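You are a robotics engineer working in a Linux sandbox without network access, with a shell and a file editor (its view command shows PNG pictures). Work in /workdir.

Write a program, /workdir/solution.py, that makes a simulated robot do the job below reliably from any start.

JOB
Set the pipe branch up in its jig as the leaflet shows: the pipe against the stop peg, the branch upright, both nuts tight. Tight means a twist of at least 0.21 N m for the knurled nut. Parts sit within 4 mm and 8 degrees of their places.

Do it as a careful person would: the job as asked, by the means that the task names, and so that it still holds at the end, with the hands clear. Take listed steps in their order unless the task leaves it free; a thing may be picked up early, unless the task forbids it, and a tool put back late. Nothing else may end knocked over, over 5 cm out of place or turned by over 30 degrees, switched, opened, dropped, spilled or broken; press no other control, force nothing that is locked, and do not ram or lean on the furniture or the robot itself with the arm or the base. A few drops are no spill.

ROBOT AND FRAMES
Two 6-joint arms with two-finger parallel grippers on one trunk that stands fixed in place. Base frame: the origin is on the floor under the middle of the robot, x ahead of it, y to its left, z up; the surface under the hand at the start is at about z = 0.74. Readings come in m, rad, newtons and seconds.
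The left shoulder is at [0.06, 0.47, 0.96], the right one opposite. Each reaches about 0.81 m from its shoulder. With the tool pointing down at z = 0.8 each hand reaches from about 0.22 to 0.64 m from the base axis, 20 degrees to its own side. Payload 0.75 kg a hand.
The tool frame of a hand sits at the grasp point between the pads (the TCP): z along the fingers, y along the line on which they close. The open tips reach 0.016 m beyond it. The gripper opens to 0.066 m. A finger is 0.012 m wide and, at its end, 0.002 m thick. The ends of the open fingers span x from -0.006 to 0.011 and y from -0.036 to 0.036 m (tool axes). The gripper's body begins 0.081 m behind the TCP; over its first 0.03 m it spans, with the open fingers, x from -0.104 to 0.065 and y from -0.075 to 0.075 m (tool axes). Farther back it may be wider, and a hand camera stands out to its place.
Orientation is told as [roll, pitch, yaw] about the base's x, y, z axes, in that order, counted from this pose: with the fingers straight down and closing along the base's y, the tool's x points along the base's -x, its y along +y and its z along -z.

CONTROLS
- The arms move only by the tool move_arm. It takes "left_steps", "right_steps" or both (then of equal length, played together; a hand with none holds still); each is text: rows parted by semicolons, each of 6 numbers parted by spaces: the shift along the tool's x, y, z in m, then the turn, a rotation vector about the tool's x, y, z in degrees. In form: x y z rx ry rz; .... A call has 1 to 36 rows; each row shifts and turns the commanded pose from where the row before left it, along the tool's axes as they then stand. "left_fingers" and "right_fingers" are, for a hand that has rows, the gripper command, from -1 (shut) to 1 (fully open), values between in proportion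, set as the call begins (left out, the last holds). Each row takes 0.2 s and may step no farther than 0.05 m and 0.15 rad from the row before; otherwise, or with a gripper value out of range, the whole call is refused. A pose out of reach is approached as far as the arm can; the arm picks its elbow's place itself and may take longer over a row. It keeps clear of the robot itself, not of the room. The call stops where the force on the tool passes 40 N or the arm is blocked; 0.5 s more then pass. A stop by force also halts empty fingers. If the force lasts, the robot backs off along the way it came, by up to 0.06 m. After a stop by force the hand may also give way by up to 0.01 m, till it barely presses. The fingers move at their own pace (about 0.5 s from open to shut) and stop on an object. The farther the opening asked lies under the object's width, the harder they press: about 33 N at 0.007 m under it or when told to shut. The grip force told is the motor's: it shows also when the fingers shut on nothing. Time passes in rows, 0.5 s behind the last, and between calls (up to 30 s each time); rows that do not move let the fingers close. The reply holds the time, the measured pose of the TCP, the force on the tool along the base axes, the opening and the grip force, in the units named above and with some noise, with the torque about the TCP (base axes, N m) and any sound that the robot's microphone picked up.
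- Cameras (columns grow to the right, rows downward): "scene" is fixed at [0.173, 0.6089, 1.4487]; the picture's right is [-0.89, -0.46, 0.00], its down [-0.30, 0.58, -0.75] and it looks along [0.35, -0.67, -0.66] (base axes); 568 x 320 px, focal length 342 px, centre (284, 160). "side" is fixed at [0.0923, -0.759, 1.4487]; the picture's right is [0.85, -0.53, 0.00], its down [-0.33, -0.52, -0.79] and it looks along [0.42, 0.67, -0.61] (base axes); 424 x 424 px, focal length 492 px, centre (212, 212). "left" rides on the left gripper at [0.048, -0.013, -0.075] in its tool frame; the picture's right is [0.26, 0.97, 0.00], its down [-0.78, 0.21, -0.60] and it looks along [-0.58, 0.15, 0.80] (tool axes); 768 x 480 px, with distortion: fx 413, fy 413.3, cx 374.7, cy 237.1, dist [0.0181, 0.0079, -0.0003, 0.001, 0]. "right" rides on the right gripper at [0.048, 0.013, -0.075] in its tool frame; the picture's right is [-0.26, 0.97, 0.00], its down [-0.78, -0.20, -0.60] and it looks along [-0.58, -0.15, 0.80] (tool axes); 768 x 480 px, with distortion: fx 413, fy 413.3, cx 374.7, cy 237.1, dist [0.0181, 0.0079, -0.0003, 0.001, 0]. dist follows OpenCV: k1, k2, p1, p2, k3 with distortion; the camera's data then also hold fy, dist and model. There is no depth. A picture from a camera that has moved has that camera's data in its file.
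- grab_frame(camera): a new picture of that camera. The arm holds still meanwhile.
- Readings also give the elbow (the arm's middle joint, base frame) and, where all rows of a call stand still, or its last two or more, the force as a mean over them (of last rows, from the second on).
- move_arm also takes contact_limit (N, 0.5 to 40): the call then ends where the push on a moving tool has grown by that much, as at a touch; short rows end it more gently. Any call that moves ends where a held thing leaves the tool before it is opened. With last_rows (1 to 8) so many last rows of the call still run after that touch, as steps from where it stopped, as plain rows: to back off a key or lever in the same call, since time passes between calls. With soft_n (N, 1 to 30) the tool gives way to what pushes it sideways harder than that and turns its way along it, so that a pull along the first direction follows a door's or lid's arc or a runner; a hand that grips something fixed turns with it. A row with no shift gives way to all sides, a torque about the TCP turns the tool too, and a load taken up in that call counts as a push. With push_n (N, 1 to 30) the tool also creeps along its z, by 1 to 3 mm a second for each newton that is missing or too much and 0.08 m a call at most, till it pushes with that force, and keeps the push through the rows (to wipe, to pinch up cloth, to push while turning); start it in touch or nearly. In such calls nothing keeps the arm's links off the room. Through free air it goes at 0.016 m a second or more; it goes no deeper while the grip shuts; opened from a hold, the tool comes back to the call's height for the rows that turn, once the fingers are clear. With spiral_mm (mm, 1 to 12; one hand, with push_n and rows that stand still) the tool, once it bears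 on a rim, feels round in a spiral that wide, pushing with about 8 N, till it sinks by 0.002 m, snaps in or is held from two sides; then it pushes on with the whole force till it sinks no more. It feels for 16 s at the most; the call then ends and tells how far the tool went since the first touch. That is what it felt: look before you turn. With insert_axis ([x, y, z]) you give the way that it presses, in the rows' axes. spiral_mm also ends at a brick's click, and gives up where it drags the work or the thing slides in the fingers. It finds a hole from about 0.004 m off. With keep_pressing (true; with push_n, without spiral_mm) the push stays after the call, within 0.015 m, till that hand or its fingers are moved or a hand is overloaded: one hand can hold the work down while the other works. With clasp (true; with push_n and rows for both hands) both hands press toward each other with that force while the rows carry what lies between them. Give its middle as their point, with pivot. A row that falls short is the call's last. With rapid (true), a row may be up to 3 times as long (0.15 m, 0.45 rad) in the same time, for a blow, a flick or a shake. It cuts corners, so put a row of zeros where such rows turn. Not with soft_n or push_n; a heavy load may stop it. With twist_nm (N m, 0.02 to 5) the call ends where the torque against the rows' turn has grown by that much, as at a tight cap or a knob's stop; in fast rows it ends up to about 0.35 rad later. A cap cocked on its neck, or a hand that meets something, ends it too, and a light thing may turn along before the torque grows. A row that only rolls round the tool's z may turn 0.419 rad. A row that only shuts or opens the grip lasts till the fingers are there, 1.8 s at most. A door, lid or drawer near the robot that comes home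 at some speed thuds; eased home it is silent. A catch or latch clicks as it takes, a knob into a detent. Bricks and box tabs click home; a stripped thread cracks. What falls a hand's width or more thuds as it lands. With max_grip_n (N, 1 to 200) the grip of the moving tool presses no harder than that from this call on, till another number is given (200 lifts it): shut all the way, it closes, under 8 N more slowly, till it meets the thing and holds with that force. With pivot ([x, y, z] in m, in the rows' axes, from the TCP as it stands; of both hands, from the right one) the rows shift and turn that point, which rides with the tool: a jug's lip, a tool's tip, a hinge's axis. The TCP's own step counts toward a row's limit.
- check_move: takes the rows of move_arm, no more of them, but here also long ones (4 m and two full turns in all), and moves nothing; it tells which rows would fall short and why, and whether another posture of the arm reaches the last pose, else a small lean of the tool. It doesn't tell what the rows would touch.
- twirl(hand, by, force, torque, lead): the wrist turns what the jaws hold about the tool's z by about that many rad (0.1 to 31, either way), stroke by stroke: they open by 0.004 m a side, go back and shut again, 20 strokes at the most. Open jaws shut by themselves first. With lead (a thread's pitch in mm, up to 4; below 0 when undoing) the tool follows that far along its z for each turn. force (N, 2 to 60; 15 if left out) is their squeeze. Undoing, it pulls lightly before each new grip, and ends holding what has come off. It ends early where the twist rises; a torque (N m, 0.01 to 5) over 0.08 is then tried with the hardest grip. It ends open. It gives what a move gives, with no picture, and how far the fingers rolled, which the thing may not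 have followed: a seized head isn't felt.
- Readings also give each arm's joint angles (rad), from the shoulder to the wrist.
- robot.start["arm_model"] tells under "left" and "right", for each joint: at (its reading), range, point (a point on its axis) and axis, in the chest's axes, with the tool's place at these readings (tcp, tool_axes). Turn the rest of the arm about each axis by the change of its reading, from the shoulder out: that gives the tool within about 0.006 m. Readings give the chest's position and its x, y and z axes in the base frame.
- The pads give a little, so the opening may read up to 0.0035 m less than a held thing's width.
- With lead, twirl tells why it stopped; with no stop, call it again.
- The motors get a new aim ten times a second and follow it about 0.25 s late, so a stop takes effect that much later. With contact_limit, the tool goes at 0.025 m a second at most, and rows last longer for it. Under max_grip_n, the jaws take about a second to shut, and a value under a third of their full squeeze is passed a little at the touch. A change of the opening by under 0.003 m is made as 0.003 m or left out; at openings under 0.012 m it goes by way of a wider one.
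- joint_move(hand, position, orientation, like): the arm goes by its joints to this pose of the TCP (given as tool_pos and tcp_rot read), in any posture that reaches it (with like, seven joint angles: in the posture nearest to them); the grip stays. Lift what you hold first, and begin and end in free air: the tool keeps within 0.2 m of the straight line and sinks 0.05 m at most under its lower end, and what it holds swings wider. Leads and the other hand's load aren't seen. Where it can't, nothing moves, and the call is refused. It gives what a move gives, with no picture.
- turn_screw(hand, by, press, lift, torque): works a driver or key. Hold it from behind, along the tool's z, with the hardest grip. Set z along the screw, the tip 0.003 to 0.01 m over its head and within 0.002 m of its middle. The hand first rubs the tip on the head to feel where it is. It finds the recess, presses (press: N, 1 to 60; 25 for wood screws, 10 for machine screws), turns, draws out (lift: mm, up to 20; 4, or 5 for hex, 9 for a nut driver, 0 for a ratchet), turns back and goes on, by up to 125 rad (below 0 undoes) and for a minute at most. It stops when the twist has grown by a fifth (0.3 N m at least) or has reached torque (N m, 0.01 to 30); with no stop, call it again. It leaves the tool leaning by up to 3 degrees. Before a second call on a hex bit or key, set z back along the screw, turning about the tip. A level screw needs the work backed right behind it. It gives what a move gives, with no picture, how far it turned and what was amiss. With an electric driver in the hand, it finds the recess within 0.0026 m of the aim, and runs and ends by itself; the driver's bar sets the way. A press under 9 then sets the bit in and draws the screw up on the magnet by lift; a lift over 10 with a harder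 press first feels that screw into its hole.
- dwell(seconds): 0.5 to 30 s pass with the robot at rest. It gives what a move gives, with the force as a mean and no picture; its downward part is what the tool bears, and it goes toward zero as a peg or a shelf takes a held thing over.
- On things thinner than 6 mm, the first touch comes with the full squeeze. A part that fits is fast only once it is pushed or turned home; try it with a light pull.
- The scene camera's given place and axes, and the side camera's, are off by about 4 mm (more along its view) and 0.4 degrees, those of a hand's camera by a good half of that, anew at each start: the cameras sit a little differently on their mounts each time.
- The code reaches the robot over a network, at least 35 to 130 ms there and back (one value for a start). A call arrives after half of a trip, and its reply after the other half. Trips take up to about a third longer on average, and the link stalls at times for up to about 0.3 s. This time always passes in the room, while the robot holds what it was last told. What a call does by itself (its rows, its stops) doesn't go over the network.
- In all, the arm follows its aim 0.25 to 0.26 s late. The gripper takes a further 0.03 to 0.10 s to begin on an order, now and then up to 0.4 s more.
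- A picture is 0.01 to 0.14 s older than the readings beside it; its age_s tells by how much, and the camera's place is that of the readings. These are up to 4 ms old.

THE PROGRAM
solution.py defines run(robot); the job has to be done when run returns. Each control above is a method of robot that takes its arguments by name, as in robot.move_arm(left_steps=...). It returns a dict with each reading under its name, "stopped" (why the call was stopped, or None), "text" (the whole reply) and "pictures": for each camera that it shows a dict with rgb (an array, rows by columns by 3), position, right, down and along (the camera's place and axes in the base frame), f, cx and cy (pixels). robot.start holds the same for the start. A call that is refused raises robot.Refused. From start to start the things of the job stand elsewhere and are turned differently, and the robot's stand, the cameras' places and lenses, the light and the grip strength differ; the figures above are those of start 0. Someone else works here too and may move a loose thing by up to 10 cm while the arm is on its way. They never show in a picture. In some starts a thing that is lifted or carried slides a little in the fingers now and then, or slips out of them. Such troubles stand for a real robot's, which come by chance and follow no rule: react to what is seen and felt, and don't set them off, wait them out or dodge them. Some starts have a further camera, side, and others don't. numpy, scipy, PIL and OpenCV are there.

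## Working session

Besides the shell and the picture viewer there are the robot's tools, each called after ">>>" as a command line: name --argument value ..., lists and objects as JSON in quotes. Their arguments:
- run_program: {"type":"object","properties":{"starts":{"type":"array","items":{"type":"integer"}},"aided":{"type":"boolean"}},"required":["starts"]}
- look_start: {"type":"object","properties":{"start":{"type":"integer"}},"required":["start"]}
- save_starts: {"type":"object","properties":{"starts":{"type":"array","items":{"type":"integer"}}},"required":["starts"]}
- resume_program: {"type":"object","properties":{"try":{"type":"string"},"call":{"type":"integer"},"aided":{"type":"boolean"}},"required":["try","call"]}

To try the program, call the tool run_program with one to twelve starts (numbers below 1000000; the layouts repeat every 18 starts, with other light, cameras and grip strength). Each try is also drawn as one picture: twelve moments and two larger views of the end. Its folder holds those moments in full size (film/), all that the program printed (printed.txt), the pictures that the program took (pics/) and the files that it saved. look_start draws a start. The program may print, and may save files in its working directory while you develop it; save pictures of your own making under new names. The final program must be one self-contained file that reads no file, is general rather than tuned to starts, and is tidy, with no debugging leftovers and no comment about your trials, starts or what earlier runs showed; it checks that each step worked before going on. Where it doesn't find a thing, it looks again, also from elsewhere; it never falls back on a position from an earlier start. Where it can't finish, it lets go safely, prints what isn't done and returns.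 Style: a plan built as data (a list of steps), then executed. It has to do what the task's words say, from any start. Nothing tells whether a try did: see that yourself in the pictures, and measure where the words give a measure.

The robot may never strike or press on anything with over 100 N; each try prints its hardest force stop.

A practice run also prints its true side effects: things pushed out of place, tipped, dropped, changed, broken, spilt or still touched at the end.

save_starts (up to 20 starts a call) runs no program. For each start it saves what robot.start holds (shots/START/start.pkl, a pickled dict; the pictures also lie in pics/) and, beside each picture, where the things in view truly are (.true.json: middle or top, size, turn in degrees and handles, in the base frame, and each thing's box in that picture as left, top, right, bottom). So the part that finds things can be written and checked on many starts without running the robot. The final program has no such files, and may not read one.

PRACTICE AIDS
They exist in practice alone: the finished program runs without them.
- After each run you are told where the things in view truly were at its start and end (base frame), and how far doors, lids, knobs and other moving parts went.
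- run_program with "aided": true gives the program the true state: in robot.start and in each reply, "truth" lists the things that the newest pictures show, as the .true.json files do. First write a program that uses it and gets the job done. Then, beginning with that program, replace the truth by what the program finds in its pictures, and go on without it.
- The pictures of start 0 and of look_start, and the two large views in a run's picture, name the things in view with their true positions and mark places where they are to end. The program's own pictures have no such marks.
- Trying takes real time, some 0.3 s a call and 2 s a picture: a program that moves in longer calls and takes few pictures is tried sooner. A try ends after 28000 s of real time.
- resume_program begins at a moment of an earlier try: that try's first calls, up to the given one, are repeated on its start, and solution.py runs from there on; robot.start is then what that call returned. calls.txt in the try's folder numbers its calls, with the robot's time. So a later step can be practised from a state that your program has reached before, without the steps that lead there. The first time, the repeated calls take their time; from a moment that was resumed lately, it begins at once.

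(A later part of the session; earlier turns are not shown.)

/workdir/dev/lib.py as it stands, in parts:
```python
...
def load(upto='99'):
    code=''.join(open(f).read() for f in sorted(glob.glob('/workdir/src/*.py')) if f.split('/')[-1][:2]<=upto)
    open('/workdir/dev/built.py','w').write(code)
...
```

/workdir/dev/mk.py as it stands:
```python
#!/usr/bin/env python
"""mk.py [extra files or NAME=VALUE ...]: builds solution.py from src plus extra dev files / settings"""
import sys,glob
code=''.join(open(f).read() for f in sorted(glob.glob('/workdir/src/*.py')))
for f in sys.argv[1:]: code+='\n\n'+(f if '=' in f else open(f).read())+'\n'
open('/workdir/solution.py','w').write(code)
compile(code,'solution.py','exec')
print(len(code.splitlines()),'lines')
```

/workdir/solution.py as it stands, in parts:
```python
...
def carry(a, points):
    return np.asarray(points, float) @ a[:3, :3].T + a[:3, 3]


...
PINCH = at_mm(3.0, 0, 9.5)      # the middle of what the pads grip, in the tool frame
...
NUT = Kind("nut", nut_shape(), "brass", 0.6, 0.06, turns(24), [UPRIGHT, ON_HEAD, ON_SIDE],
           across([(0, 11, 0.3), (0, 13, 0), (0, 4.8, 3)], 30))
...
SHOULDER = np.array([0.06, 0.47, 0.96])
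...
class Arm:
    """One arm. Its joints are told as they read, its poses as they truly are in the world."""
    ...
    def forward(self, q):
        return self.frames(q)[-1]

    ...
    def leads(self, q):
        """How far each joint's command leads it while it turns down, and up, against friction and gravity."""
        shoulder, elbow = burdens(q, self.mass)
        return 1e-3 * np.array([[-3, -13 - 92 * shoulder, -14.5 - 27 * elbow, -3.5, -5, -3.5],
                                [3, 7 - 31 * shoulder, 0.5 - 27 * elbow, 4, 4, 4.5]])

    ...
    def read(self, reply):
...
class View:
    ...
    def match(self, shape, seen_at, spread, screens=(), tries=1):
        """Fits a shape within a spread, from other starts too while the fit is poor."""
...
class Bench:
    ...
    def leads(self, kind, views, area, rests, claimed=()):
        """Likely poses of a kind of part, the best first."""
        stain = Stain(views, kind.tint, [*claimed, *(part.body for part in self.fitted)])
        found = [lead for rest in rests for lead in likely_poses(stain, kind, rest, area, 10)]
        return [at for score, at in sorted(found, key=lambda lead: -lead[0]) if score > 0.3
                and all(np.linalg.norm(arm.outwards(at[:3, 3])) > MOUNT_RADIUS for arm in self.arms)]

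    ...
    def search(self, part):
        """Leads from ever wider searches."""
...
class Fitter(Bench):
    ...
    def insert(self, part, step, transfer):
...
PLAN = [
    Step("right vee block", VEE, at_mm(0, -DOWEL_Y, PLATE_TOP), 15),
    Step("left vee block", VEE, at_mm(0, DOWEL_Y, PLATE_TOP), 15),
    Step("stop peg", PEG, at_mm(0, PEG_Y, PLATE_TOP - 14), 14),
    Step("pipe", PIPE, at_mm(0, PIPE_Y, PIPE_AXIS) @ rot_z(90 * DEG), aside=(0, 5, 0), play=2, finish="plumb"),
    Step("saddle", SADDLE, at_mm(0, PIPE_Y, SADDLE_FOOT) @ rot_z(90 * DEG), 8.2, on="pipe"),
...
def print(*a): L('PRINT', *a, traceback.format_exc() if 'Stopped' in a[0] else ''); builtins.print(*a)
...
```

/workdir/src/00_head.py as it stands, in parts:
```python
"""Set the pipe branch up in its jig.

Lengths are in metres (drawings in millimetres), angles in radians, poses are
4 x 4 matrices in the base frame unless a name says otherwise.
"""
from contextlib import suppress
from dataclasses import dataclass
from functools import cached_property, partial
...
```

```bash
cd /workdir; export OMP_NUM_THREADS=1; python dev/mk.py >/dev/null; cat > dev/t38.py <<'E'
import sys,glob,pickle,re,numpy as np
sys.path.insert(0,'/workdir')
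import solution as S
from solution import *
rows=[]
for d in sorted(glob.glob('/workdir/runs/03[5689]_start*')):
    try: leads=pickle.load(open(d+'/leads.pkl','rb'))
    except Exception: continue
    log=open(d+'/log.txt').read().splitlines()
    byn={l[0]:l for l in leads}
    cur=None; grip=None
    seqs=[]
    for l in log:
        if 'STEP' in l: cur=[] if ' nut' in l else None; 
        if 'STEP' in l and cur is not None: seqs.append(cur)
        m=re.search(r'fingers 0 grip ([\d.]+)',l)
        if m: grip=float(m.group(1))
        m=re.match(r'\s*(\d+).*NUT circle 0->(-\d+) at (\S+) Mz (\S+) (None|stopped)',l)
        if m and cur is not None:
            n=int(m.group(1)); stopped=m.group(5)!='None'
            e=byn.get(n)
            if e is None: continue
            arm=Arm.__new__(Arm); arm.sign=1 if e[1]=='right' else -1; arm.shoulder=SHOULDER*[1,-arm.sign,1]
            tool=arm.forward(e[5]); r=tool[:3,3]-carry(tool,PINCH[:3,3])
            M=e[8][2]+np.cross(r,e[7])[2]
            cur.append((n,int(m.group(2)),float(m.group(3)),stopped,M,e[8][2],grip,e[1]))
    for s in seqs:
        if not s: continue
        full=[x for x in s if x[1]<-40 and not x[3]]
        base=np.median([x[4] for x in full]); sd=np.std([x[4] for x in full[:-3]])
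        tail=[('%.2f'%(x[4]-base) if not x[3] else 'S%.0f'%x[2])+('' if x[1]<-40 else '*') for x in s[-8:]]
        rows.append((s[-1][6],d[-11:],s[-1][7],base,sd,tail))
for r in sorted(rows,key=lambda r:r[0]): print('%.0f %s %-5s base %.2f sd %.3f'%r[:5],' '.join(r[5]))
E
python dev/t38.py
```

```text
21 035_start22 left  base 0.06 sd 0.023 0.04 0.04 0.03 -0.03 -0.01 0.28 S-9* S-9*
21 035_start22 left  base 0.11 sd 0.022 -0.03 -0.03 -0.00 0.02 0.10 S-12 S-17* S-17*
22 038_start42 left  base 0.09 sd 0.019 -0.04 0.01 -0.01 0.02 0.25 S-18* 0.03* 0.09*
22 035_start24 left  base 0.08 sd 0.018 -0.00 -0.02 -0.03 0.01 0.22 S-14 S-15* S-17*
22 039_start60 right base 0.07 sd 0.021 0.01 0.19 0.23 S-14* 0.04* 0.03* 0.04* 0.03*
22 039_start60 left  base 0.08 sd 0.021 0.01 0.13 S-18 S-21* 0.09* 0.10* 0.12* 0.11*
22 038_start42 right base 0.07 sd 0.031 0.00 -0.00 -0.09 -0.01 0.24 S-24* 0.16* 0.00*
22 035_start24 right base 0.07 sd 0.029 -0.03 0.02 -0.04 0.02 0.11 S-12 S-12* S-11*
23 039_start61 right base 0.09 sd 0.018 0.01 -0.02 0.02 0.32 S-13* 0.09* 0.10* S-22*
23 039_start61 right base 0.02 sd 0.017 -0.01 -0.00 -0.02 0.14 S-28 S-1* 0.28* S-1*
24 038_start38 right base 0.07 sd 0.020 -0.03 0.01 0.01 0.19 S-4 S-5* S-6* S-7*
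24 038_start51 right base 0.15 sd 0.015 0.03 -0.00 -0.01 0.07 S-16 S-20* S-23* S-25*
24 038_start38 left  base 0.09 sd 0.019 -0.00 -0.00 0.00 -0.04 0.29 S-14* S-18* 0.08*
24 038_start51 right base 0.06 sd 0.021 0.03 -0.02 -0.05 0.12 S-10 S-8* S-12* S-13*
25 038_start53 left  base 0.12 sd 0.020 -0.01 0.03 0.02 -0.02 S-22 S-20* S-23* S-24*
25 039_start62 left  base 0.10 sd 0.015 0.03 0.03 -0.03 -0.03 0.22 S-14* S-16* S-16*
25 039_start62 right base 0.10 sd 0.022 -0.00 0.00 0.04 S-32 S-1* -0.04* S-10* S-11*
26 038_start53 left  base 0.06 sd 0.023 0.00 -0.02 -0.03 0.02 0.29 S-12* 0.10* S-16*
27 039_start56 left  base 0.08 sd 0.021 -0.01 0.02 -0.00 0.11 S-1 S-1* S-31* S-0*
27 035_start29 right base 0.10 sd 0.019 -0.01 0.02 -0.02 -0.03 0.16 S-15 S-1* S-19*
27 035_start29 left  base 0.07 sd 0.018 -0.02 -0.01 0.00 -0.01 0.22 S-2 S-2* S-1*
27 039_start56 right base 0.07 sd 0.021 -0.00 0.02 0.01 -0.01 S-59 S0* 0.32* S-0*
28 039_start58 left  base 0.08 sd 0.023 0.02 0.00 0.02 -0.06 0.27 S-14* S-18* S-19*
28 039_start58 left  base 0.11 sd 0.024 -0.10 0.02 -0.02 -0.11 0.37 S-0* 0.29* S-4*
30 036_start36 right base 0.03 sd 0.021 0.00 0.04 -0.01 0.00 0.30 S-14* S-16* S-18*
30 036_start36 left  base 0.10 sd 0.021 0.03 -0.03 -0.02 -0.03 0.40 S-12* S-13* S-14*
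30 038_start52 right base 0.04 sd 0.024 0.02 0.01 -0.00 -0.00 0.29 S-16* S-16* S-16*
31 036_start35 left  base 0.13 sd 0.028 -0.04 0.00 -0.00 0.01 0.23 S-15* S-21* S-2*
31 036_start35 left  base 0.06 sd 0.017 -0.01 -0.04 -0.00 0.09 S-24 S-1* S-1* S-1*
31 038_start52 left  base 0.09 sd 0.018 0.02 -0.01 -0.01 -0.00 S-73 S-10* S-10* S-14*
33 036_start41 left  base 0.08 sd 0.025 -0.00 0.01 0.03 0.21 S-20 S-1* S-26* S-1*
33 038_start45 right base 0.08 sd 0.023 -0.05 0.03 0.02 0.03 0.32 S-15* S-19* S-19*
33 035_start32 right base 0.02 sd 0.019 0.02 -0.02 0.00 0.00 0.12 S-25 S-1* S-0*
33 038_start45 left  base 0.11 sd 0.016 -0.01 0.00 -0.04 0.01 0.24 S-1* S-18* S-19*
33 039_start55 left  base 0.10 sd 0.015 0.01 0.00 -0.02 S-20 S-1* 0.20* S-1* S-1*
33 039_start57 right base 0.08 sd 0.017 0.00 -0.02 0.00 0.21 S-0 S-0* S-1* S-0*
33 039_start57 left  base 0.10 sd 0.018 0.02 -0.01 0.03 -0.05 0.33 S-9* S-10* S-9*
33 035_start30 right base 0.12 sd 0.023 -0.02 0.01 0.03 -0.01 S-69 0.13* S-20* S-22*
33 035_start32 left  base 0.07 sd 0.017 -0.00 0.04 0.01 -0.04 0.01 0.23 S-0* S-0*
33 036_start37 left  base 0.10 sd 0.015 0.03 0.00 0.00 0.03 S-13 S-14* S-17* S-18*
33 038_start44 left  base 0.08 sd 0.023 0.04 0.05 -0.02 -0.01 0.49 S-10* S-10* S-11*
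33 039_start63 right base 0.11 sd 0.013 0.04 0.01 -0.02 -0.01 0.28 S-13* S-17* S-22*
33 035_start28 right base 0.08 sd 0.017 0.01 -0.02 0.01 0.01 -0.08 0.31 S-16* S-18*
33 036_start39 right base 0.07 sd 0.018 0.03 -0.03 -0.01 0.20 S-0 S-1* S-3* S-2*
33 039_start63 left  base 0.10 sd 0.013 0.01 0.01 0.00 0.07 0.30 S-17* S-18* S-1*
33 035_start28 left  base 0.10 sd 0.016 0.00 0.01 -0.03 0.02 -0.03 0.29 S-14* S-15*
33 038_start44 right base 0.08 sd 0.024 0.02 0.01 -0.00 0.07 S-26 S-0* S-0* S-1*
33 038_start54 right base 0.17 sd 0.025 0.03 -0.09 0.03 0.13 S-2 S-3* S-11* S-12*
33 039_start59 left  base 0.09 sd 0.018 -0.01 -0.05 0.02 0.17 S-21 S-1* S-25* S-28*
33 036_start39 left  base 0.09 sd 0.024 -0.06 -0.01 0.02 0.08 S-1 S-1* S-1* S-3*
33 036_start41 left  base 0.15 sd 0.024 -0.04 0.02 -0.01 0.00 S-27 S-0* S-1* S-1*
33 038_start54 left  base 0.08 sd 0.017 0.01 -0.00 -0.01 -0.02 0.43 S-10* S-11* S-10*
33 039_start55 right base 0.05 sd 0.019 -0.05 0.02 0.00 0.39 S-10* S-11* -0.01* 0.02*
33 035_start30 left  base 0.05 sd 0.021 -0.02 -0.01 -0.01 0.01 0.12 S-21 S-0* S-0*
33 036_start34 right base 0.05 sd 0.018 0.00 -0.02 -0.00 -0.05 0.31 S-13* S-16* S-16*
33 036_start34 left  base 0.09 sd 0.022 -0.00 0.02 -0.02 0.03 S-27 S-0* S-4* S-1*
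33 036_start37 right base 0.06 sd 0.016 -0.00 0.00 0.02 0.15 S-17 S-19* S-26* S-3*
33 036_start40 left  base 0.12 sd 0.022 -0.03 -0.01 0.02 0.05 S-19 S-1* S-23* S-25*
33 036_start40 left  base 0.08 sd 0.019 -0.01 0.01 -0.04 -0.01 0.29 S-14* S-16* S-17*
34 038_start50 right base 0.09 sd 0.038 0.02 -0.04 -0.04 0.00 S-68 S-17* S-17* S-21*
34 038_start50 left  base 0.07 sd 0.032 0.07 0.00 0.02 0.05 S-9 S-1* S-1* S-1*
34 039_start59 left  base 0.15 sd 0.023 0.03 0.01 -0.03 0.06 S-12 S-13* S-16* S-17*
```

```bash
cd /workdir; export OMP_NUM_THREADS=1; python - <<'E'
p='/workdir/src/00_head.py'
s=open(p).read()
old='''"""Set the pipe branch up in its jig.

'''
new='''"""Set the pipe branch up in its jig.

PLAN, at the end, lists the steps of the leaflet. For each of them the hands' cameras find the part
by its colour and locate it by its edges; a hand takes it to its place, feels it home and looks
whether it sits there. A part that has moved or slipped is searched for and fetched again.

'''
assert s.startswith(old)
open(p,'w').write(s.replace(old,new,1))
p='/workdir/src/25_belief.py'
s=open(p).read()
p2='/workdir/src/30_vision.py'
s2=open(p2).read()
print(repr(s[-30:]),repr(s2[:20]))
if not s2.startswith('\n\n'): open(p2,'w').write('\n'+s2)
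E
python dev/mk.py; awk 'length>120{print FILENAME": "FNR}' solution.py; grep -nE "truth|open\(|pickle|print\(|start[0-9]|debug" solution.py; grep -n -B3 "^# ------" solution.py | grep -vE "^[0-9]+-$|^--$" | head -50; rm -rf dev/src_040; cp -r src dev/src_040; md5sum solution.py
```

```text
'lse guess.value @ nudge(step)\n' '\n# -----------------'
2291 lines
2288:        print(f"Stopped: {reason}.")
2291:    print(f"Not done: {', '.join(missing)}." if missing else "The pipe branch is set up in its jig.")
22-UP = np.array([0.0, 0.0, 1.0])
25:# ---------------------------------------------------------------- poses
100-    return np.arctan2(a[1, 0] - a[0, 1], a[0, 0] + a[1, 1])
103:# ---------------------------------------------------------------- solids
282-        return hidden
285:# ---------------------------------------------------------------- the hand
330-                         box_points((-35, 35), (-35, 35), (-200, -130), 35)])
333:# ---------------------------------------------------------------- the jig and its parts
481-              across([(0, 13, 0), (0, 15, 0.4), (0, 6.8, 3)], 58, range(0, 90, 15)), turns(24)[:6])
484:# ---------------------------------------------------------------- what is believed
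545-            guess.value = guess.value + step if guess.value.ndim == 1 else guess.value @ nudge(step)
548:# ---------------------------------------------------------------- pictures
751-               float(np.minimum(found, 1).mean()), len(found), float(score))
754:# ---------------------------------------------------------------- the arms
1088-            self.lower(depth, 0.85 * turns * (aside > 0.7 * within))
1091:# ---------------------------------------------------------------- looking
1191-        return self.match(shape, inverse(self.camera) @ at, spread + self.arm.belief.spread(self.links(at)), screens)
1194:# ---------------------------------------------------------------- finding things by their colour
1313-    return [(value, shift(x, y) @ rot_z(angle) @ rest) for (x, y, angle), value in zip(spots, scores)]
1316:# ---------------------------------------------------------------- what stands on the table
1372-        return (self.wider(margin)[self.cells(points)] - points[..., 2]).max(-1)
1375:# ---------------------------------------------------------------- choosing grips
1497-    return min(pushes, key=lambda push: push[0])
1500:# ---------------------------------------------------------------- the bench: getting about and finding things
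1808-        raise GiveUp(f"no {part.kind.name} is to be seen")
1811:# ---------------------------------------------------------------- handling parts
2232-                    break
2235:# ---------------------------------------------------------------- the leaflet
255702d2edb466395afc2a7d45cf681e  solution.py
```

>>> run_program --starts '[100,101,102,103,104,105,106,107,108,109]' --aided false

```text
start 100: the program ran to its end; ended at 2004 s after 936 calls; force stops 0; side effects: none; picture: runs/040_start100/film.png
truly, at the start (base frame, m): vee block middle [0.33, -0.11, 0.757], turned 53.0 degrees; clamp strap middle [0.669, -0.294, 0.745], turned -170.0 degrees; vee block middle [0.304, -0.32, 0.757], turned -170.0 degrees; clamp strap middle [0.57, -0.449, 0.745], turned -101.0 degrees; drilled pipe middle [0.58, -0.35, 0.767], turned -87.0 degrees; stop peg middle [0.582, 0.258, 0.771], turned -36.0 degrees; branch saddle middle [0.317, 0.269, 0.755], turned -109.0 degrees; short branch pipe middle [0.656, 0.162, 0.77], turned 156.0 degrees; pipe flange middle [0.479, 0.257, 0.749], turned 33.0 degrees; knurled nut middle [0.343, 0.065, 0.748], turned 130.0 degrees; knurled nut middle [0.519, 0.36, 0.748], turned 132.0 degrees
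truly, at the end (base frame, m): vee block middle [0.521, -0.108, 0.773], turned -90.0 degrees; clamp strap middle [0.555, -0.069, 0.824], turned -90.0 degrees; vee block middle [0.521, 0.088, 0.773], turned 90.0 degrees; clamp strap middle [0.555, 0.049, 0.824], turned -89.0 degrees; drilled pipe middle [0.521, -0.008, 0.798], turned -90.0 degrees; stop peg middle [0.521, -0.139, 0.773], turned -36.0 degrees; branch saddle middle [0.521, -0.009, 0.826], turned 90.0 degrees; short branch pipe middle [0.521, -0.009, 0.857], turned 128.0 degrees; pipe flange middle [0.521, -0.009, 0.884], turned 90.0 degrees; knurled nut middle [0.557, -0.07, 0.837], turned 118.0 degrees; knurled nut middle [0.557, 0.05, 0.837], turned -92.0 degrees; square tube leg middle [0.515, 0.49, 0.795], turned -90.0 degrees; scrap tray middle [0.531, -0.55, 0.754], turned -90.0 degrees
The pipe branch is set up in its jig.

start 101: the program ran to its end; ended at 1751 s after 787 calls; force stops 0; side effects: none; picture: runs/040_start101/film.png
truly, at the start (base frame, m): vee block middle [0.547, -0.273, 0.757], turned 6.0 degrees; clamp strap middle [0.423, -0.17, 0.745], turned -14.0 degrees; vee block middle [0.675, -0.334, 0.757], turned -58.0 degrees; clamp strap middle [0.653, -0.423, 0.745], turned -85.0 degrees; drilled pipe middle [0.456, -0.375, 0.764], turned -170.0 degrees; stop peg middle [0.577, 0.24, 0.771], turned -172.0 degrees; branch saddle middle [0.503, 0.334, 0.755], turned -140.0 degrees; short branch pipe middle [0.519, 0.179, 0.77], turned -177.0 degrees; pipe flange middle [0.387, 0.078, 0.749], turned -151.0 degrees; knurled nut middle [0.33, 0.161, 0.748], turned -159.0 degrees; knurled nut middle [0.34, 0.29, 0.748], turned 35.0 degrees
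truly, at the end (base frame, m): vee block middle [0.521, 0.088, 0.773], turned 90.0 degrees; clamp strap middle [0.555, -0.07, 0.824], turned -90.0 degrees; vee block middle [0.521, -0.108, 0.773], turned -90.0 degrees; clamp strap middle [0.555, 0.049, 0.824], turned -89.0 degrees; drilled pipe middle [0.521, -0.011, 0.798], turned 90.0 degrees; stop peg middle [0.521, -0.139, 0.773], turned -169.0 degrees; branch saddle middle [0.521, -0.01, 0.826], turned -92.0 degrees; short branch pipe middle [0.521, -0.011, 0.857], turned -167.0 degrees; pipe flange middle [0.521, -0.011, 0.884], turned 179.0 degrees; knurled nut middle [0.557, -0.07, 0.837], turned -142.0 degrees; knurled nut middle [0.557, 0.05, 0.837], turned -6.0 degrees; square tube leg middle [0.515, 0.49, 0.795], turned -90.0 degrees
The pipe branch is set up in its jig.

start 102: the program ran to its end; ended at 1799 s after 847 calls; force stops 0; side effects: none; picture: runs/040_start102/film.png
truly, at the start (base frame, m): vee block middle [0.311, -0.097, 0.757], turned 140.0 degrees; clamp strap middle [0.281, -0.233, 0.745], turned 179.0 degrees; vee block middle [0.692, -0.461, 0.757], turned 95.0 degrees; clamp strap middle [0.574, -0.384, 0.745], turned -110.0 degrees; drilled pipe middle [0.529, -0.316, 0.763], turned 176.0 degrees; stop peg middle [0.479, 0.249, 0.771], turned 95.0 degrees; branch saddle middle [0.705, 0.272, 0.755], turned 18.0 degrees; short branch pipe middle [0.527, 0.203, 0.77], turned -25.0 degrees; pipe flange middle [0.468, 0.317, 0.749], turned 35.0 degrees; knurled nut middle [0.362, 0.162, 0.748], turned 105.0 degrees; knurled nut middle [0.382, 0.269, 0.748], turned 178.0 degrees; scrap tray middle [0.481, -0.55, 0.754], turned -90.0 degrees; leaflet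 middle [0.75, -0.032, 0.873], turned -82.0 degrees
truly, at the end (base frame, m): vee block middle [0.471, 0.088, 0.773], turned 90.0 degrees; clamp strap middle [0.505, 0.049, 0.824], turned -90.0 degrees; vee block middle [0.471, -0.108, 0.773], turned 90.0 degrees; clamp strap middle [0.505, -0.069, 0.824], turned -90.0 degrees; drilled pipe middle [0.471, -0.011, 0.798], turned 90.0 degrees; stop peg middle [0.471, -0.139, 0.773], turned 96.0 degrees; branch saddle middle [0.471, -0.011, 0.826], turned 91.0 degrees; short branch pipe middle [0.472, -0.011, 0.857], turned -35.0 degrees; pipe flange middle [0.471, -0.011, 0.884], turned 90.0 degrees; knurled nut middle [0.507, -0.07, 0.837], turned 69.0 degrees; knurled nut middle [0.507, 0.05, 0.837], turned 133.0 degrees; square tube leg middle [0.465, 0.49, 0.795], turned -90.0 degrees; scrap tray middle [0.481, -0.55, 0.754], turned -90.0 degrees; square tube leg middle [0.555, 0.49, 0.795], turned -90.0 degrees; short apron middle [0.52, 0.564, 0.769], turned 0.0 degrees; cross rib middle [0.52, 0.598, 0.769], turned 0.0 degrees
The pipe branch is set up in its jig.

start 103: the program ran to its end; ended at 1759 s after 795 calls; force stops 0; side effects: none; picture: runs/040_start103/film.png
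truly, at the start (base frame, m): vee block middle [0.361, -0.013, 0.757], turned 133.0 degrees; clamp strap middle [0.504, -0.282, 0.745], turned 68.0 degrees; vee block middle [0.624, -0.329, 0.757], turned -80.0 degrees; clamp strap middle [0.592, -0.489, 0.745], turned -80.0 degrees; drilled pipe middle [0.386, -0.332, 0.761], turned 89.0 degrees; stop peg middle [0.661, 0.295, 0.771], turned 53.0 degrees; branch saddle middle [0.559, 0.308, 0.755], turned -80.0 degrees; short branch pipe middle [0.545, 0.149, 0.77], turned 33.0 degrees; pipe flange middle [0.333, 0.21, 0.749], turned 139.0 degrees; knurled nut middle [0.334, 0.104, 0.748], turned 44.0 degrees; knurled nut middle [0.476, 0.249, 0.748], turned -106.0 degrees; square tube leg middle [0.465, 0.44, 0.795], turned -90.0 degrees; square tube leg middle [0.555, 0.44, 0.795], turned -90.0 degrees
truly, at the end (base frame, m): vee block middle [0.471, 0.038, 0.773], turned 90.0 degrees; clamp strap middle [0.505, -0.001, 0.824], turned -89.0 degrees; vee block middle [0.471, -0.158, 0.773], turned -90.0 degrees; clamp strap middle [0.504, -0.12, 0.824], turned -90.0 degrees; drilled pipe middle [0.471, -0.061, 0.798], turned -90.0 degrees; stop peg middle [0.471, -0.189, 0.773], turned -24.0 degrees; branch saddle middle [0.471, -0.061, 0.826], turned -90.0 degrees; short branch pipe middle [0.471, -0.061, 0.857], turned 14.0 degrees; pipe flange middle [0.471, -0.062, 0.884], turned 90.0 degrees; knurled nut middle [0.507, -0.12, 0.837], turned 32.0 degrees; knurled nut middle [0.507, 0.0, 0.837], turned -83.0 degrees; square tube leg middle [0.465, 0.44, 0.795], turned -90.0 degrees; short apron middle [0.52, 0.514, 0.769], turned 0.0 degrees; square tube leg middle [0.555, 0.44, 0.795], turned -90.0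 degrees; scrap tray middle [0.481, -0.6, 0.754], turned -90.0 degrees
The pipe branch is set up in its jig.

start 104: the program ran to its end; ended at 1627 s after 781 calls; force stops 0; side effects: none; picture: runs/040_start104/film.png
truly, at the start (base frame, m): vee block middle [0.578, -0.235, 0.757], turned -64.0 degrees; clamp strap middle [0.618, -0.372, 0.745], turned -120.0 degrees; vee block middle [0.346, -0.206, 0.757], turned 138.0 degrees; clamp strap middle [0.482, -0.295, 0.745], turned -147.0 degrees; drilled pipe middle [0.517, -0.387, 0.768], turned 22.0 degrees; stop peg middle [0.572, 0.158, 0.771], turned -7.0 degrees; branch saddle middle [0.631, 0.291, 0.755], turned -57.0 degrees; short branch pipe middle [0.625, 0.078, 0.77], turned -18.0 degrees; pipe flange middle [0.324, -0.079, 0.749], turned 73.0 degrees; knurled nut middle [0.436, 0.195, 0.748], turned -63.0 degrees; knurled nut middle [0.495, 0.23, 0.748], turned 36.0 degrees
truly, at the end (base frame, m): vee block middle [0.471, -0.158, 0.773], turned -90.0 degrees; clamp strap middle [0.505, 0.0, 0.824], turned -90.0 degrees; vee block middle [0.471, 0.038, 0.773], turned -90.0 degrees; clamp strap middle [0.504, -0.121, 0.824], turned -90.0 degrees; drilled pipe middle [0.471, -0.062, 0.798], turned 90.0 degrees; stop peg middle [0.471, -0.19, 0.773], turned -11.0 degrees; branch saddle middle [0.472, -0.061, 0.826], turned -90.0 degrees; short branch pipe middle [0.472, -0.061, 0.857], turned 0.0 degrees; pipe flange middle [0.472, -0.061, 0.884], turned 90.0 degrees; knurled nut middle [0.507, -0.12, 0.837], turned -79.0 degrees; knurled nut middle [0.507, 0.0, 0.837], turned 70.0 degrees; square tube leg middle [0.465, 0.44, 0.795], turned -90.0 degrees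; square tube leg middle [0.345, 0.745, 0.795], turned -90.0 degrees; short apron middle [0.52, 0.514, 0.769], turned 0.0 degrees; cross rib middle [0.52, 0.548, 0.769], turned 0.0 degrees; square tube leg middle [0.555, 0.44, 0.795], turned -90.0 degrees
The pipe branch is set up in its jig.

start 105: the program ran to its end; ended at 1568 s after 729 calls; force stops 0; side effects: none; picture: runs/040_start105/film.png
truly, at the start (base frame, m): vee block middle [0.552, -0.401, 0.757], turned -147.0 degrees; clamp strap middle [0.268, -0.361, 0.745], turned -40.0 degrees; vee block middle [0.593, -0.265, 0.757], turned 162.0 degrees; clamp strap middle [0.635, -0.471, 0.745], turned 168.0 degrees; drilled pipe middle [0.348, -0.403, 0.761], turned 77.0 degrees; stop peg middle [0.507, 0.086, 0.771], turned 106.0 degrees; branch saddle middle [0.339, -0.11, 0.755], turned -175.0 degrees; short branch pipe middle [0.451, 0.086, 0.77], turned -36.0 degrees; pipe flange middle [0.481, 0.165, 0.749], turned 142.0 degrees; knurled nut middle [0.267, -0.006, 0.748], turned -132.0 degrees; knurled nut middle [0.402, 0.134, 0.748], turned -101.0 degrees; square tube leg middle [0.465, 0.39, 0.795], turned -90.0 degrees
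truly, at the end (base frame, m): vee block middle [0.471, -0.012, 0.773], turned -90.0 degrees; clamp strap middle [0.505, -0.049, 0.824], turned -90.0 degrees; vee block middle [0.471, -0.208, 0.773], turned -90.0 degrees; clamp strap middle [0.505, -0.17, 0.824], turned -90.0 degrees; drilled pipe middle [0.471, -0.11, 0.798], turned 90.0 degrees; stop peg middle [0.471, -0.239, 0.773], turned 12.0 degrees; branch saddle middle [0.471, -0.11, 0.826], turned 91.0 degrees; short branch pipe middle [0.471, -0.11, 0.857], turned -34.0 degrees; pipe flange middle [0.47, -0.11, 0.884], turned -177.0 degrees; knurled nut middle [0.507, -0.05, 0.837], turned -161.0 degrees; knurled nut middle [0.507, -0.17, 0.837], turned -160.0 degrees; square tube leg middle [0.465, 0.39, 0.795], turned -90.0 degrees; short apron middle [0.52, 0.464, 0.769], turned 0.0 degrees; cross rib middle [0.52, 0.498, 0.769], turned 0.0 degrees; short apron middle [0.52, 0.532, 0.769], turned 0.0 degrees; cross rib middle [0.52, 0.566, 0.769], turned 0.0 degrees
The pipe branch is set up in its jig.

start 106: the program ran to its end; ended at 1981 s after 961 calls; force stops 0; side effects: none; picture: runs/040_start106/film.png
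truly, at the start (base frame, m): vee block middle [0.346, -0.153, 0.757], turned 176.0 degrees; clamp strap middle [0.303, -0.359, 0.745], turned -28.0 degrees; vee block middle [0.494, -0.385, 0.757], turned -5.0 degrees; clamp strap middle [0.421, -0.244, 0.745], turned 70.0 degrees; drilled pipe middle [0.436, -0.375, 0.774], turned -90.0 degrees; stop peg middle [0.688, 0.295, 0.771], turned -173.0 degrees; branch saddle middle [0.605, 0.086, 0.755], turned -14.0 degrees; short branch pipe middle [0.437, 0.13, 0.77], turned -129.0 degrees; pipe flange middle [0.285, 0.209, 0.749], turned -32.0 degrees; knurled nut middle [0.473, 0.217, 0.748], turned -17.0 degrees; knurled nut middle [0.526, 0.279, 0.748], turned 89.0 degrees; scrap tray middle [0.481, -0.6, 0.754], turned -90.0 degrees
truly, at the end (base frame, m): vee block middle [0.471, -0.158, 0.773], turned -90.0 degrees; clamp strap middle [0.504, -0.001, 0.824], turned -89.0 degrees; vee block middle [0.471, 0.038, 0.773], turned -90.0 degrees; clamp strap middle [0.504, -0.12, 0.824], turned -90.0 degrees; drilled pipe middle [0.471, -0.061, 0.798], turned 90.0 degrees; stop peg middle [0.471, -0.189, 0.773], turned 169.0 degrees; branch saddle middle [0.471, -0.062, 0.826], turned -91.0 degrees; short branch pipe middle [0.471, -0.062, 0.857], turned -159.0 degrees; pipe flange middle [0.471, -0.062, 0.884], turned 90.0 degrees; knurled nut middle [0.507, -0.12, 0.837], turned -43.0 degrees; knurled nut middle [0.507, 0.0, 0.837], turned 46.0 degrees; square tube leg middle [0.465, 0.44, 0.795], turned -90.0 degrees; short apron middle [0.52, 0.514, 0.769], turned 0.0 degrees; square tube leg middle [0.345, 0.745, 0.795], turned -90.0 degrees; cross rib middle [0.52, 0.548, 0.769], turned 0.0 degrees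; square tube leg middle [0.555, 0.44, 0.795], turned -90.0 degrees
The pipe branch is set up in its jig.

start 107: the program ran to its end; ended at 1571 s after 682 calls; force stops 0; side effects: none; picture: runs/040_start107/film.png
truly, at the start (base frame, m): vee block middle [0.325, -0.047, 0.757], turned 164.0 degrees; clamp strap middle [0.574, -0.338, 0.745], turned 15.0 degrees; vee block middle [0.523, -0.166, 0.757], turned -76.0 degrees; clamp strap middle [0.308, -0.2, 0.745], turned 135.0 degrees; drilled pipe middle [0.437, -0.244, 0.764], turned 0.0 degrees; stop peg middle [0.617, 0.385, 0.771], turned -80.0 degrees; branch saddle middle [0.356, 0.297, 0.755], turned 98.0 degrees; short branch pipe middle [0.517, 0.258, 0.77], turned 67.0 degrees; pipe flange middle [0.5, 0.326, 0.749], turned -173.0 degrees; knurled nut middle [0.356, 0.161, 0.748], turned -9.0 degrees; knurled nut middle [0.457, 0.249, 0.748], turned -104.0 degrees
truly, at the end (base frame, m): vee block middle [0.471, 0.138, 0.773], turned -90.0 degrees; clamp strap middle [0.505, -0.02, 0.824], turned -90.0 degrees; vee block middle [0.471, -0.058, 0.773], turned -90.0 degrees; clamp strap middle [0.504, 0.099, 0.824], turned -89.0 degrees; drilled pipe middle [0.471, 0.039, 0.798], turned -90.0 degrees; stop peg middle [0.471, -0.089, 0.773], turned -101.0 degrees; branch saddle middle [0.471, 0.039, 0.826], turned 90.0 degrees; short branch pipe middle [0.471, 0.039, 0.857], turned 52.0 degrees; pipe flange middle [0.471, 0.04, 0.884], turned -180.0 degrees; knurled nut middle [0.507, -0.02, 0.837], turned 69.0 degrees; knurled nut middle [0.507, 0.1, 0.837], turned -87.0 degrees; square tube leg middle [0.465, 0.54, 0.795], turned -90.0 degrees; scrap tray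 middle [0.481, -0.5, 0.754], turned -90.0 degrees; square tube leg middle [0.555, 0.54, 0.795], turned -90.0 degrees
The pipe branch is set up in its jig.

start 108: the program ran to its end; ended at 1778 s after 914 calls; force stops 0; side effects: none; picture: runs/040_start108/film.png
truly, at the start (base frame, m): vee block middle [0.588, -0.187, 0.757], turned 160.0 degrees; clamp strap middle [0.525, -0.309, 0.745], turned -27.0 degrees; vee block middle [0.602, -0.404, 0.757], turned 170.0 degrees; clamp strap middle [0.289, -0.27, 0.745], turned -141.0 degrees; drilled pipe middle [0.507, -0.358, 0.771], turned -85.0 degrees; stop peg middle [0.591, 0.287, 0.771], turned -12.0 degrees; branch saddle middle [0.39, -0.118, 0.755], turned -84.0 degrees; short branch pipe middle [0.623, 0.05, 0.77], turned -110.0 degrees; pipe flange middle [0.494, 0.179, 0.749], turned -118.0 degrees; knurled nut middle [0.41, 0.182, 0.748], turned -35.0 degrees; knurled nut middle [0.389, 0.272, 0.748], turned 98.0 degrees; square tube leg middle [0.465, 0.44, 0.795], turned -90.0 degrees
truly, at the end (base frame, m): vee block middle [0.471, 0.038, 0.773], turned 90.0 degrees; clamp strap middle [0.505, 0.0, 0.824], turned -90.0 degrees; vee block middle [0.471, -0.158, 0.773], turned -90.0 degrees; clamp strap middle [0.504, -0.12, 0.824], turned -90.0 degrees; drilled pipe middle [0.471, -0.059, 0.798], turned -90.0 degrees; stop peg middle [0.471, -0.189, 0.773], turned -28.0 degrees; branch saddle middle [0.471, -0.06, 0.826], turned -90.0 degrees; short branch pipe middle [0.471, -0.06, 0.857], turned -108.0 degrees; pipe flange middle [0.471, -0.06, 0.884], turned -179.0 degrees; knurled nut middle [0.507, -0.12, 0.837], turned -66.0 degrees; knurled nut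 middle [0.507, 0.0, 0.837], turned 45.0 degrees; square tube leg middle [0.465, 0.44, 0.795], turned -90.0 degrees; short apron middle [0.52, 0.514, 0.769], turned 0.0 degrees; square tube leg middle [0.555, 0.44, 0.795], turned -90.0 degrees; cross rib middle [0.52, 0.548, 0.769], turned 0.0 degrees; short apron middle [0.52, 0.582, 0.769], turned 0.0 degrees
The pipe branch is set up in its jig.

start 109: the program ran to its end; ended at 1797 s after 822 calls; force stops 0; side effects: none; picture: runs/040_start109/film.png
truly, at the start (base frame, m): vee block middle [0.551, -0.249, 0.757], turned -87.0 degrees; clamp strap middle [0.745, -0.354, 0.745], turned 107.0 degrees; vee block middle [0.617, -0.297, 0.757], turned -93.0 degrees; clamp strap middle [0.409, -0.233, 0.745], turned 43.0 degrees; drilled pipe middle [0.528, -0.395, 0.764], turned 177.0 degrees; stop peg middle [0.584, 0.231, 0.771], turned 8.0 degrees; branch saddle middle [0.375, -0.091, 0.755], turned 123.0 degrees; short branch pipe middle [0.639, 0.135, 0.77], turned 176.0 degrees; pipe flange middle [0.716, 0.25, 0.749], turned -57.0 degrees; knurled nut middle [0.418, 0.072, 0.748], turned -117.0 degrees; knurled nut middle [0.328, 0.083, 0.748], turned -126.0 degrees
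truly, at the end (base frame, m): vee block middle [0.521, -0.158, 0.773], turned -90.0 degrees; clamp strap middle [0.554, -0.12, 0.824], turned -90.0 degrees; vee block middle [0.521, 0.038, 0.773], turned 90.0 degrees; clamp strap middle [0.555, 0.0, 0.824], turned -89.0 degrees; drilled pipe middle [0.521, -0.061, 0.798], turned -90.0 degrees; stop peg middle [0.521, -0.189, 0.773], turned 11.0 degrees; branch saddle middle [0.522, -0.061, 0.826], turned 90.0 degrees; short branch pipe middle [0.522, -0.061, 0.857], turned 160.0 degrees; pipe flange middle [0.523, -0.06, 0.884], turned -90.0 degrees; knurled nut middle [0.557, 0.0, 0.837], turned -133.0 degrees; knurled nut middle [0.557, -0.12, 0.837], turned -138.0 degrees; square tube leg middle [0.515, 0.44, 0.795], turned -90.0 degrees
The pipe branch is set up in its jig.
```

View /workdir/runs/040_start100/film.png

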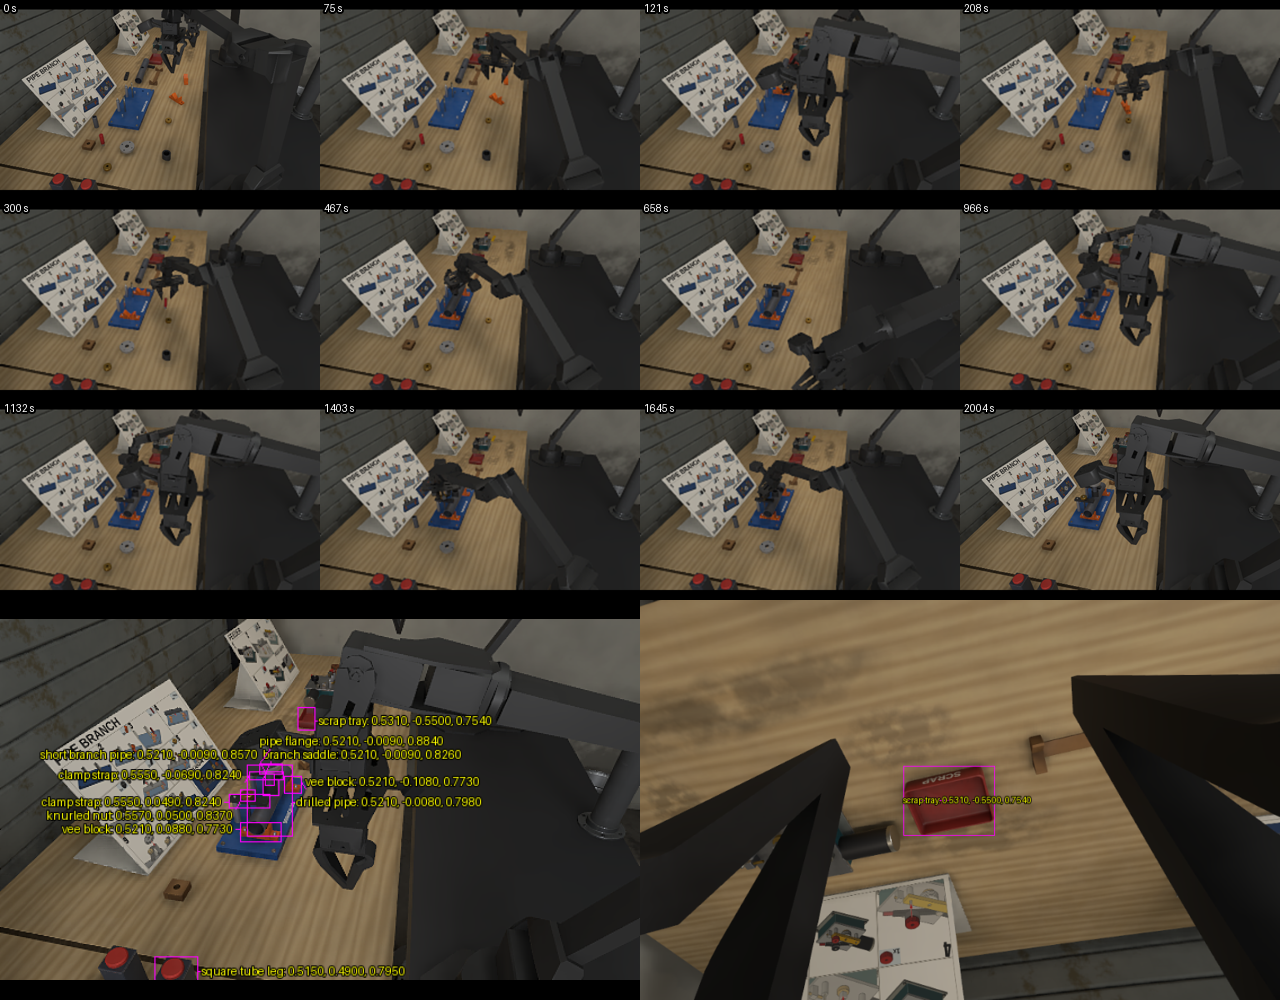

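```bash
cd /workdir; cp solution.py dev/solution_040.py; ls runs/040_start100 runs/040_start100/pics | head -30; ls runs/040_start100/pics | wc -l; for s in 100 101 102 103 104 105 106 107 108 109; do echo "$s $(grep -c . runs/040_start$s/calls.txt) $(grep -ciE 'left the tool' runs/040_start$s/calls.txt)"; done; head -5 runs/040_start100/calls.txt | cut -c1-200
```

```text
runs/040_start100:
calls.txt
film
film.png
pics
printed.txt
solution.py

runs/040_start100/pics:
000_left.json
000_left.png
000_right.json
000_right.png
000_scene.json
000_scene.png
000_side.json
000_side.png
008_right.json
008_right.png
010_right.json
010_right.png
012_right.json
012_right.png
015_right.json
015_right.png
017_right.json
017_right.png
019_right.json
019_right.png
022_right.json
444
100 936 0
101 787 0
102 847 0
103 795 0
104 781 0
105 729 0
106 961 0
107 682 0
108 914 0
109 822 0
1 3.8 s joint_move
2 4.6 s joint_move
3 8.0 s move_arm
4 10.9 s move_arm
5 13.8 s move_arm
```

```bash
cd /workdir; export OMP_NUM_THREADS=1; python - <<'E'
import glob,re
for d in sorted(glob.glob('runs/03[5689]_start*')):
    step=None; out=[]
    for l in open(d+'/log.txt'):
        m=re.search(r'STEP (\d+)',l)
        if m: step=int(m.group(1))
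        if step==3 and 'SITS' in l and 'drilled' in l:
            m=re.search(r'SITS (\w+) \[\s*(\S+)\s+(\S+).*drilled pipe \[\s*(\S+)\s+(\S+)',l); out.append(f'sits {m.group(1)[0]} est {m.group(3)} true {m.group(5)}')
        if step in(4,5,6) and re.search(r'\] pipe 0',l):
            m=re.search(r'-> \[\s*(\S+)\s+(\S+)',l); out.append(f's{step}:{m.group(2)}')
        if step==4 and 'SITS' in l:
            m=re.search(r'SITS (\w+) \[\s*(\S+)\s+(\S+).*truth \D+\[\s*(\S+)\s+(\S+)',l); out.append(f'saddle est {m.group(3)} true {m.group(5)}')
        if 'SEEN pipe' in l:
            m=re.search(r'pipe (\w+) \[\s*(\S+)\s+(\S+).*truth \D+\[\s*(\S+)\s+(\S+)',l); out.append(f'seen{step} {m.group(1)[0]} est {m.group(3)} true {m.group(5)}')
    print(d[5:],' | '.join(out)[:230])
E
```

```text
035_start22 sits T est -0.1 true -0. | s4:0.4 | s4:0.4 | saddle est -0.6 true -0.
035_start24 sits T est -2.2 true -2. | s4:-2.1 | s4:-2.1 | saddle est -2. true -2.
035_start28 sits T est 1.1 true 2. | s4:1.4 | s4:1.6 | saddle est 1.3 true 1.
035_start29 sits T est -0.8 true -1. | s4:-0.6 | s4:-0.6 | saddle est -1.8 true -1.
035_start30 sits T est -0.5 true -1. | s4:-0.3 | s4:-0.1 | saddle est -1.8 true -1.
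035_start32 sits T est 0.3 true 1. | s4:1.2 | s4:1.2 | saddle est -0.3 true 0.
036_start34 sits T est -1.7 true -2. | s4:-2.1 | s4:-2.1 | saddle est -2.6 true -2.
036_start35 sits T est -2.1 true -3. | s4:-2.4 | s4:-2.4 | s4:-2.4 | s4:-2.4 | s4:-2.3 | s4:-2.3 | s4:-2.3 | s4:-2.3 | saddle est -3.1 true -3.
036_start36 sits T est -1.4 true -2. | s4:-1.6 | s4:-1.7 | saddle est -2.2 true -2.
036_start37 sits T est -1.8 true -2. | s4:-1.9 | s4:-1.9 | saddle est -0.9 true -1.
036_start38 sits T est -1.3 true -1. | s4:-1. | s4:-1. | saddle est -1.5 true -2.
036_start39 sits T est -1.2 true -1. | s4:-1.1 | s4:-1.1 | saddle est -0.8 true -1.
036_start40 seen3 T est -0.4 true -0. | sits T est -0.4 true -0. | s4:0.2 | s4:0.3 | saddle est 0.9 true 1.
036_start41 sits T est -0.9 true -1. | s4:-0.9 | s4:-0.9 | saddle est -1.5 true -2.
038_start38 sits T est -1.5 true -2. | s4:-1.9 | s4:-2. | saddle est 1.3 true 1.
038_start42 seen3 F est -2.2 true -3. | sits F est -2.2 true -3. | sits T est 0.2 true -0. | s4:0.2 | s4:0.2 | saddle est -0.8 true -1.
038_start44 sits T est -1.6 true -2. | s4:-1.7 | s4:-1.6 | saddle est -2.8 true -3.
038_start45 sits T est -2. true -2. | s4:-2.4 | s4:-2.4 | s4:-2.3 | s4:-2.3 | saddle est -0.4 true -0.
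038_start50 sits T est -1.7 true -1. | s4:-1.1 | s4:-1. | saddle est -2.9 true -3.
038_start51 sits T est -0.4 true -1. | s4:-0.8 | s4:-0.9 | saddle est -0.3 true 0.
038_start52 sits T est -1. true -1. | s4:-1.9 | s4:-1.9 | saddle est -2.9 true -3.
038_start53 seen3 T est -0.1 true -0. | sits T est -0.1 true -0. | s4:0.3 | s4:0.3 | saddle est 0.4 true 1.
038_start54 sits T est -1.9 true -2. | s4:-2. | s4:-2.1 | saddle est -0.5 true -1.
039_start55 sits T est -1.1 true -1. | s4:-1.5 | s4:-1.6 | saddle est -0.3 true 0.
039_start56 sits T est -1.2 true -1. | s4:-1.6 | s4:-1.6 | saddle est -2.2 true -2.
039_start57 sits T est -1.2 true -1. | s4:-1.3 | s4:-1.4 | saddle est -1.2 true -1.
039_start58 sits T est -1.1 true -1. | s4:-0.7 | s4:-0.8 | saddle est -1.4 true -1.
039_start59 seen3 T est -0.5 true -0. | sits T est -0.5 true -0. | s4:-0.1 | s4:-0.1 | saddle est -0.6 true -1.
039_start60 seen3 T est -2.5 true -3. | sits T est -2.5 true -3. | s4:-2.7 | s4:-2.6 | saddle est -1.5 true -2.
039_start61 sits T est -0.3 true -1. | s4:-0.5 | s4:-0.5 | s4:-0.5 | s4:-0.4 | s4:-0.5 | s4:-0.5 | saddle est -2.7 true -3.
039_start62 sits T est -1.3 true -2. | s4:-1.2 | s4:-1.2 | saddle est -2.1 true -2.
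039_start63 sits T est -1.5 true -2. | s4:-2.2 | s4:-2.2 | saddle est -1.3 true -1.
```

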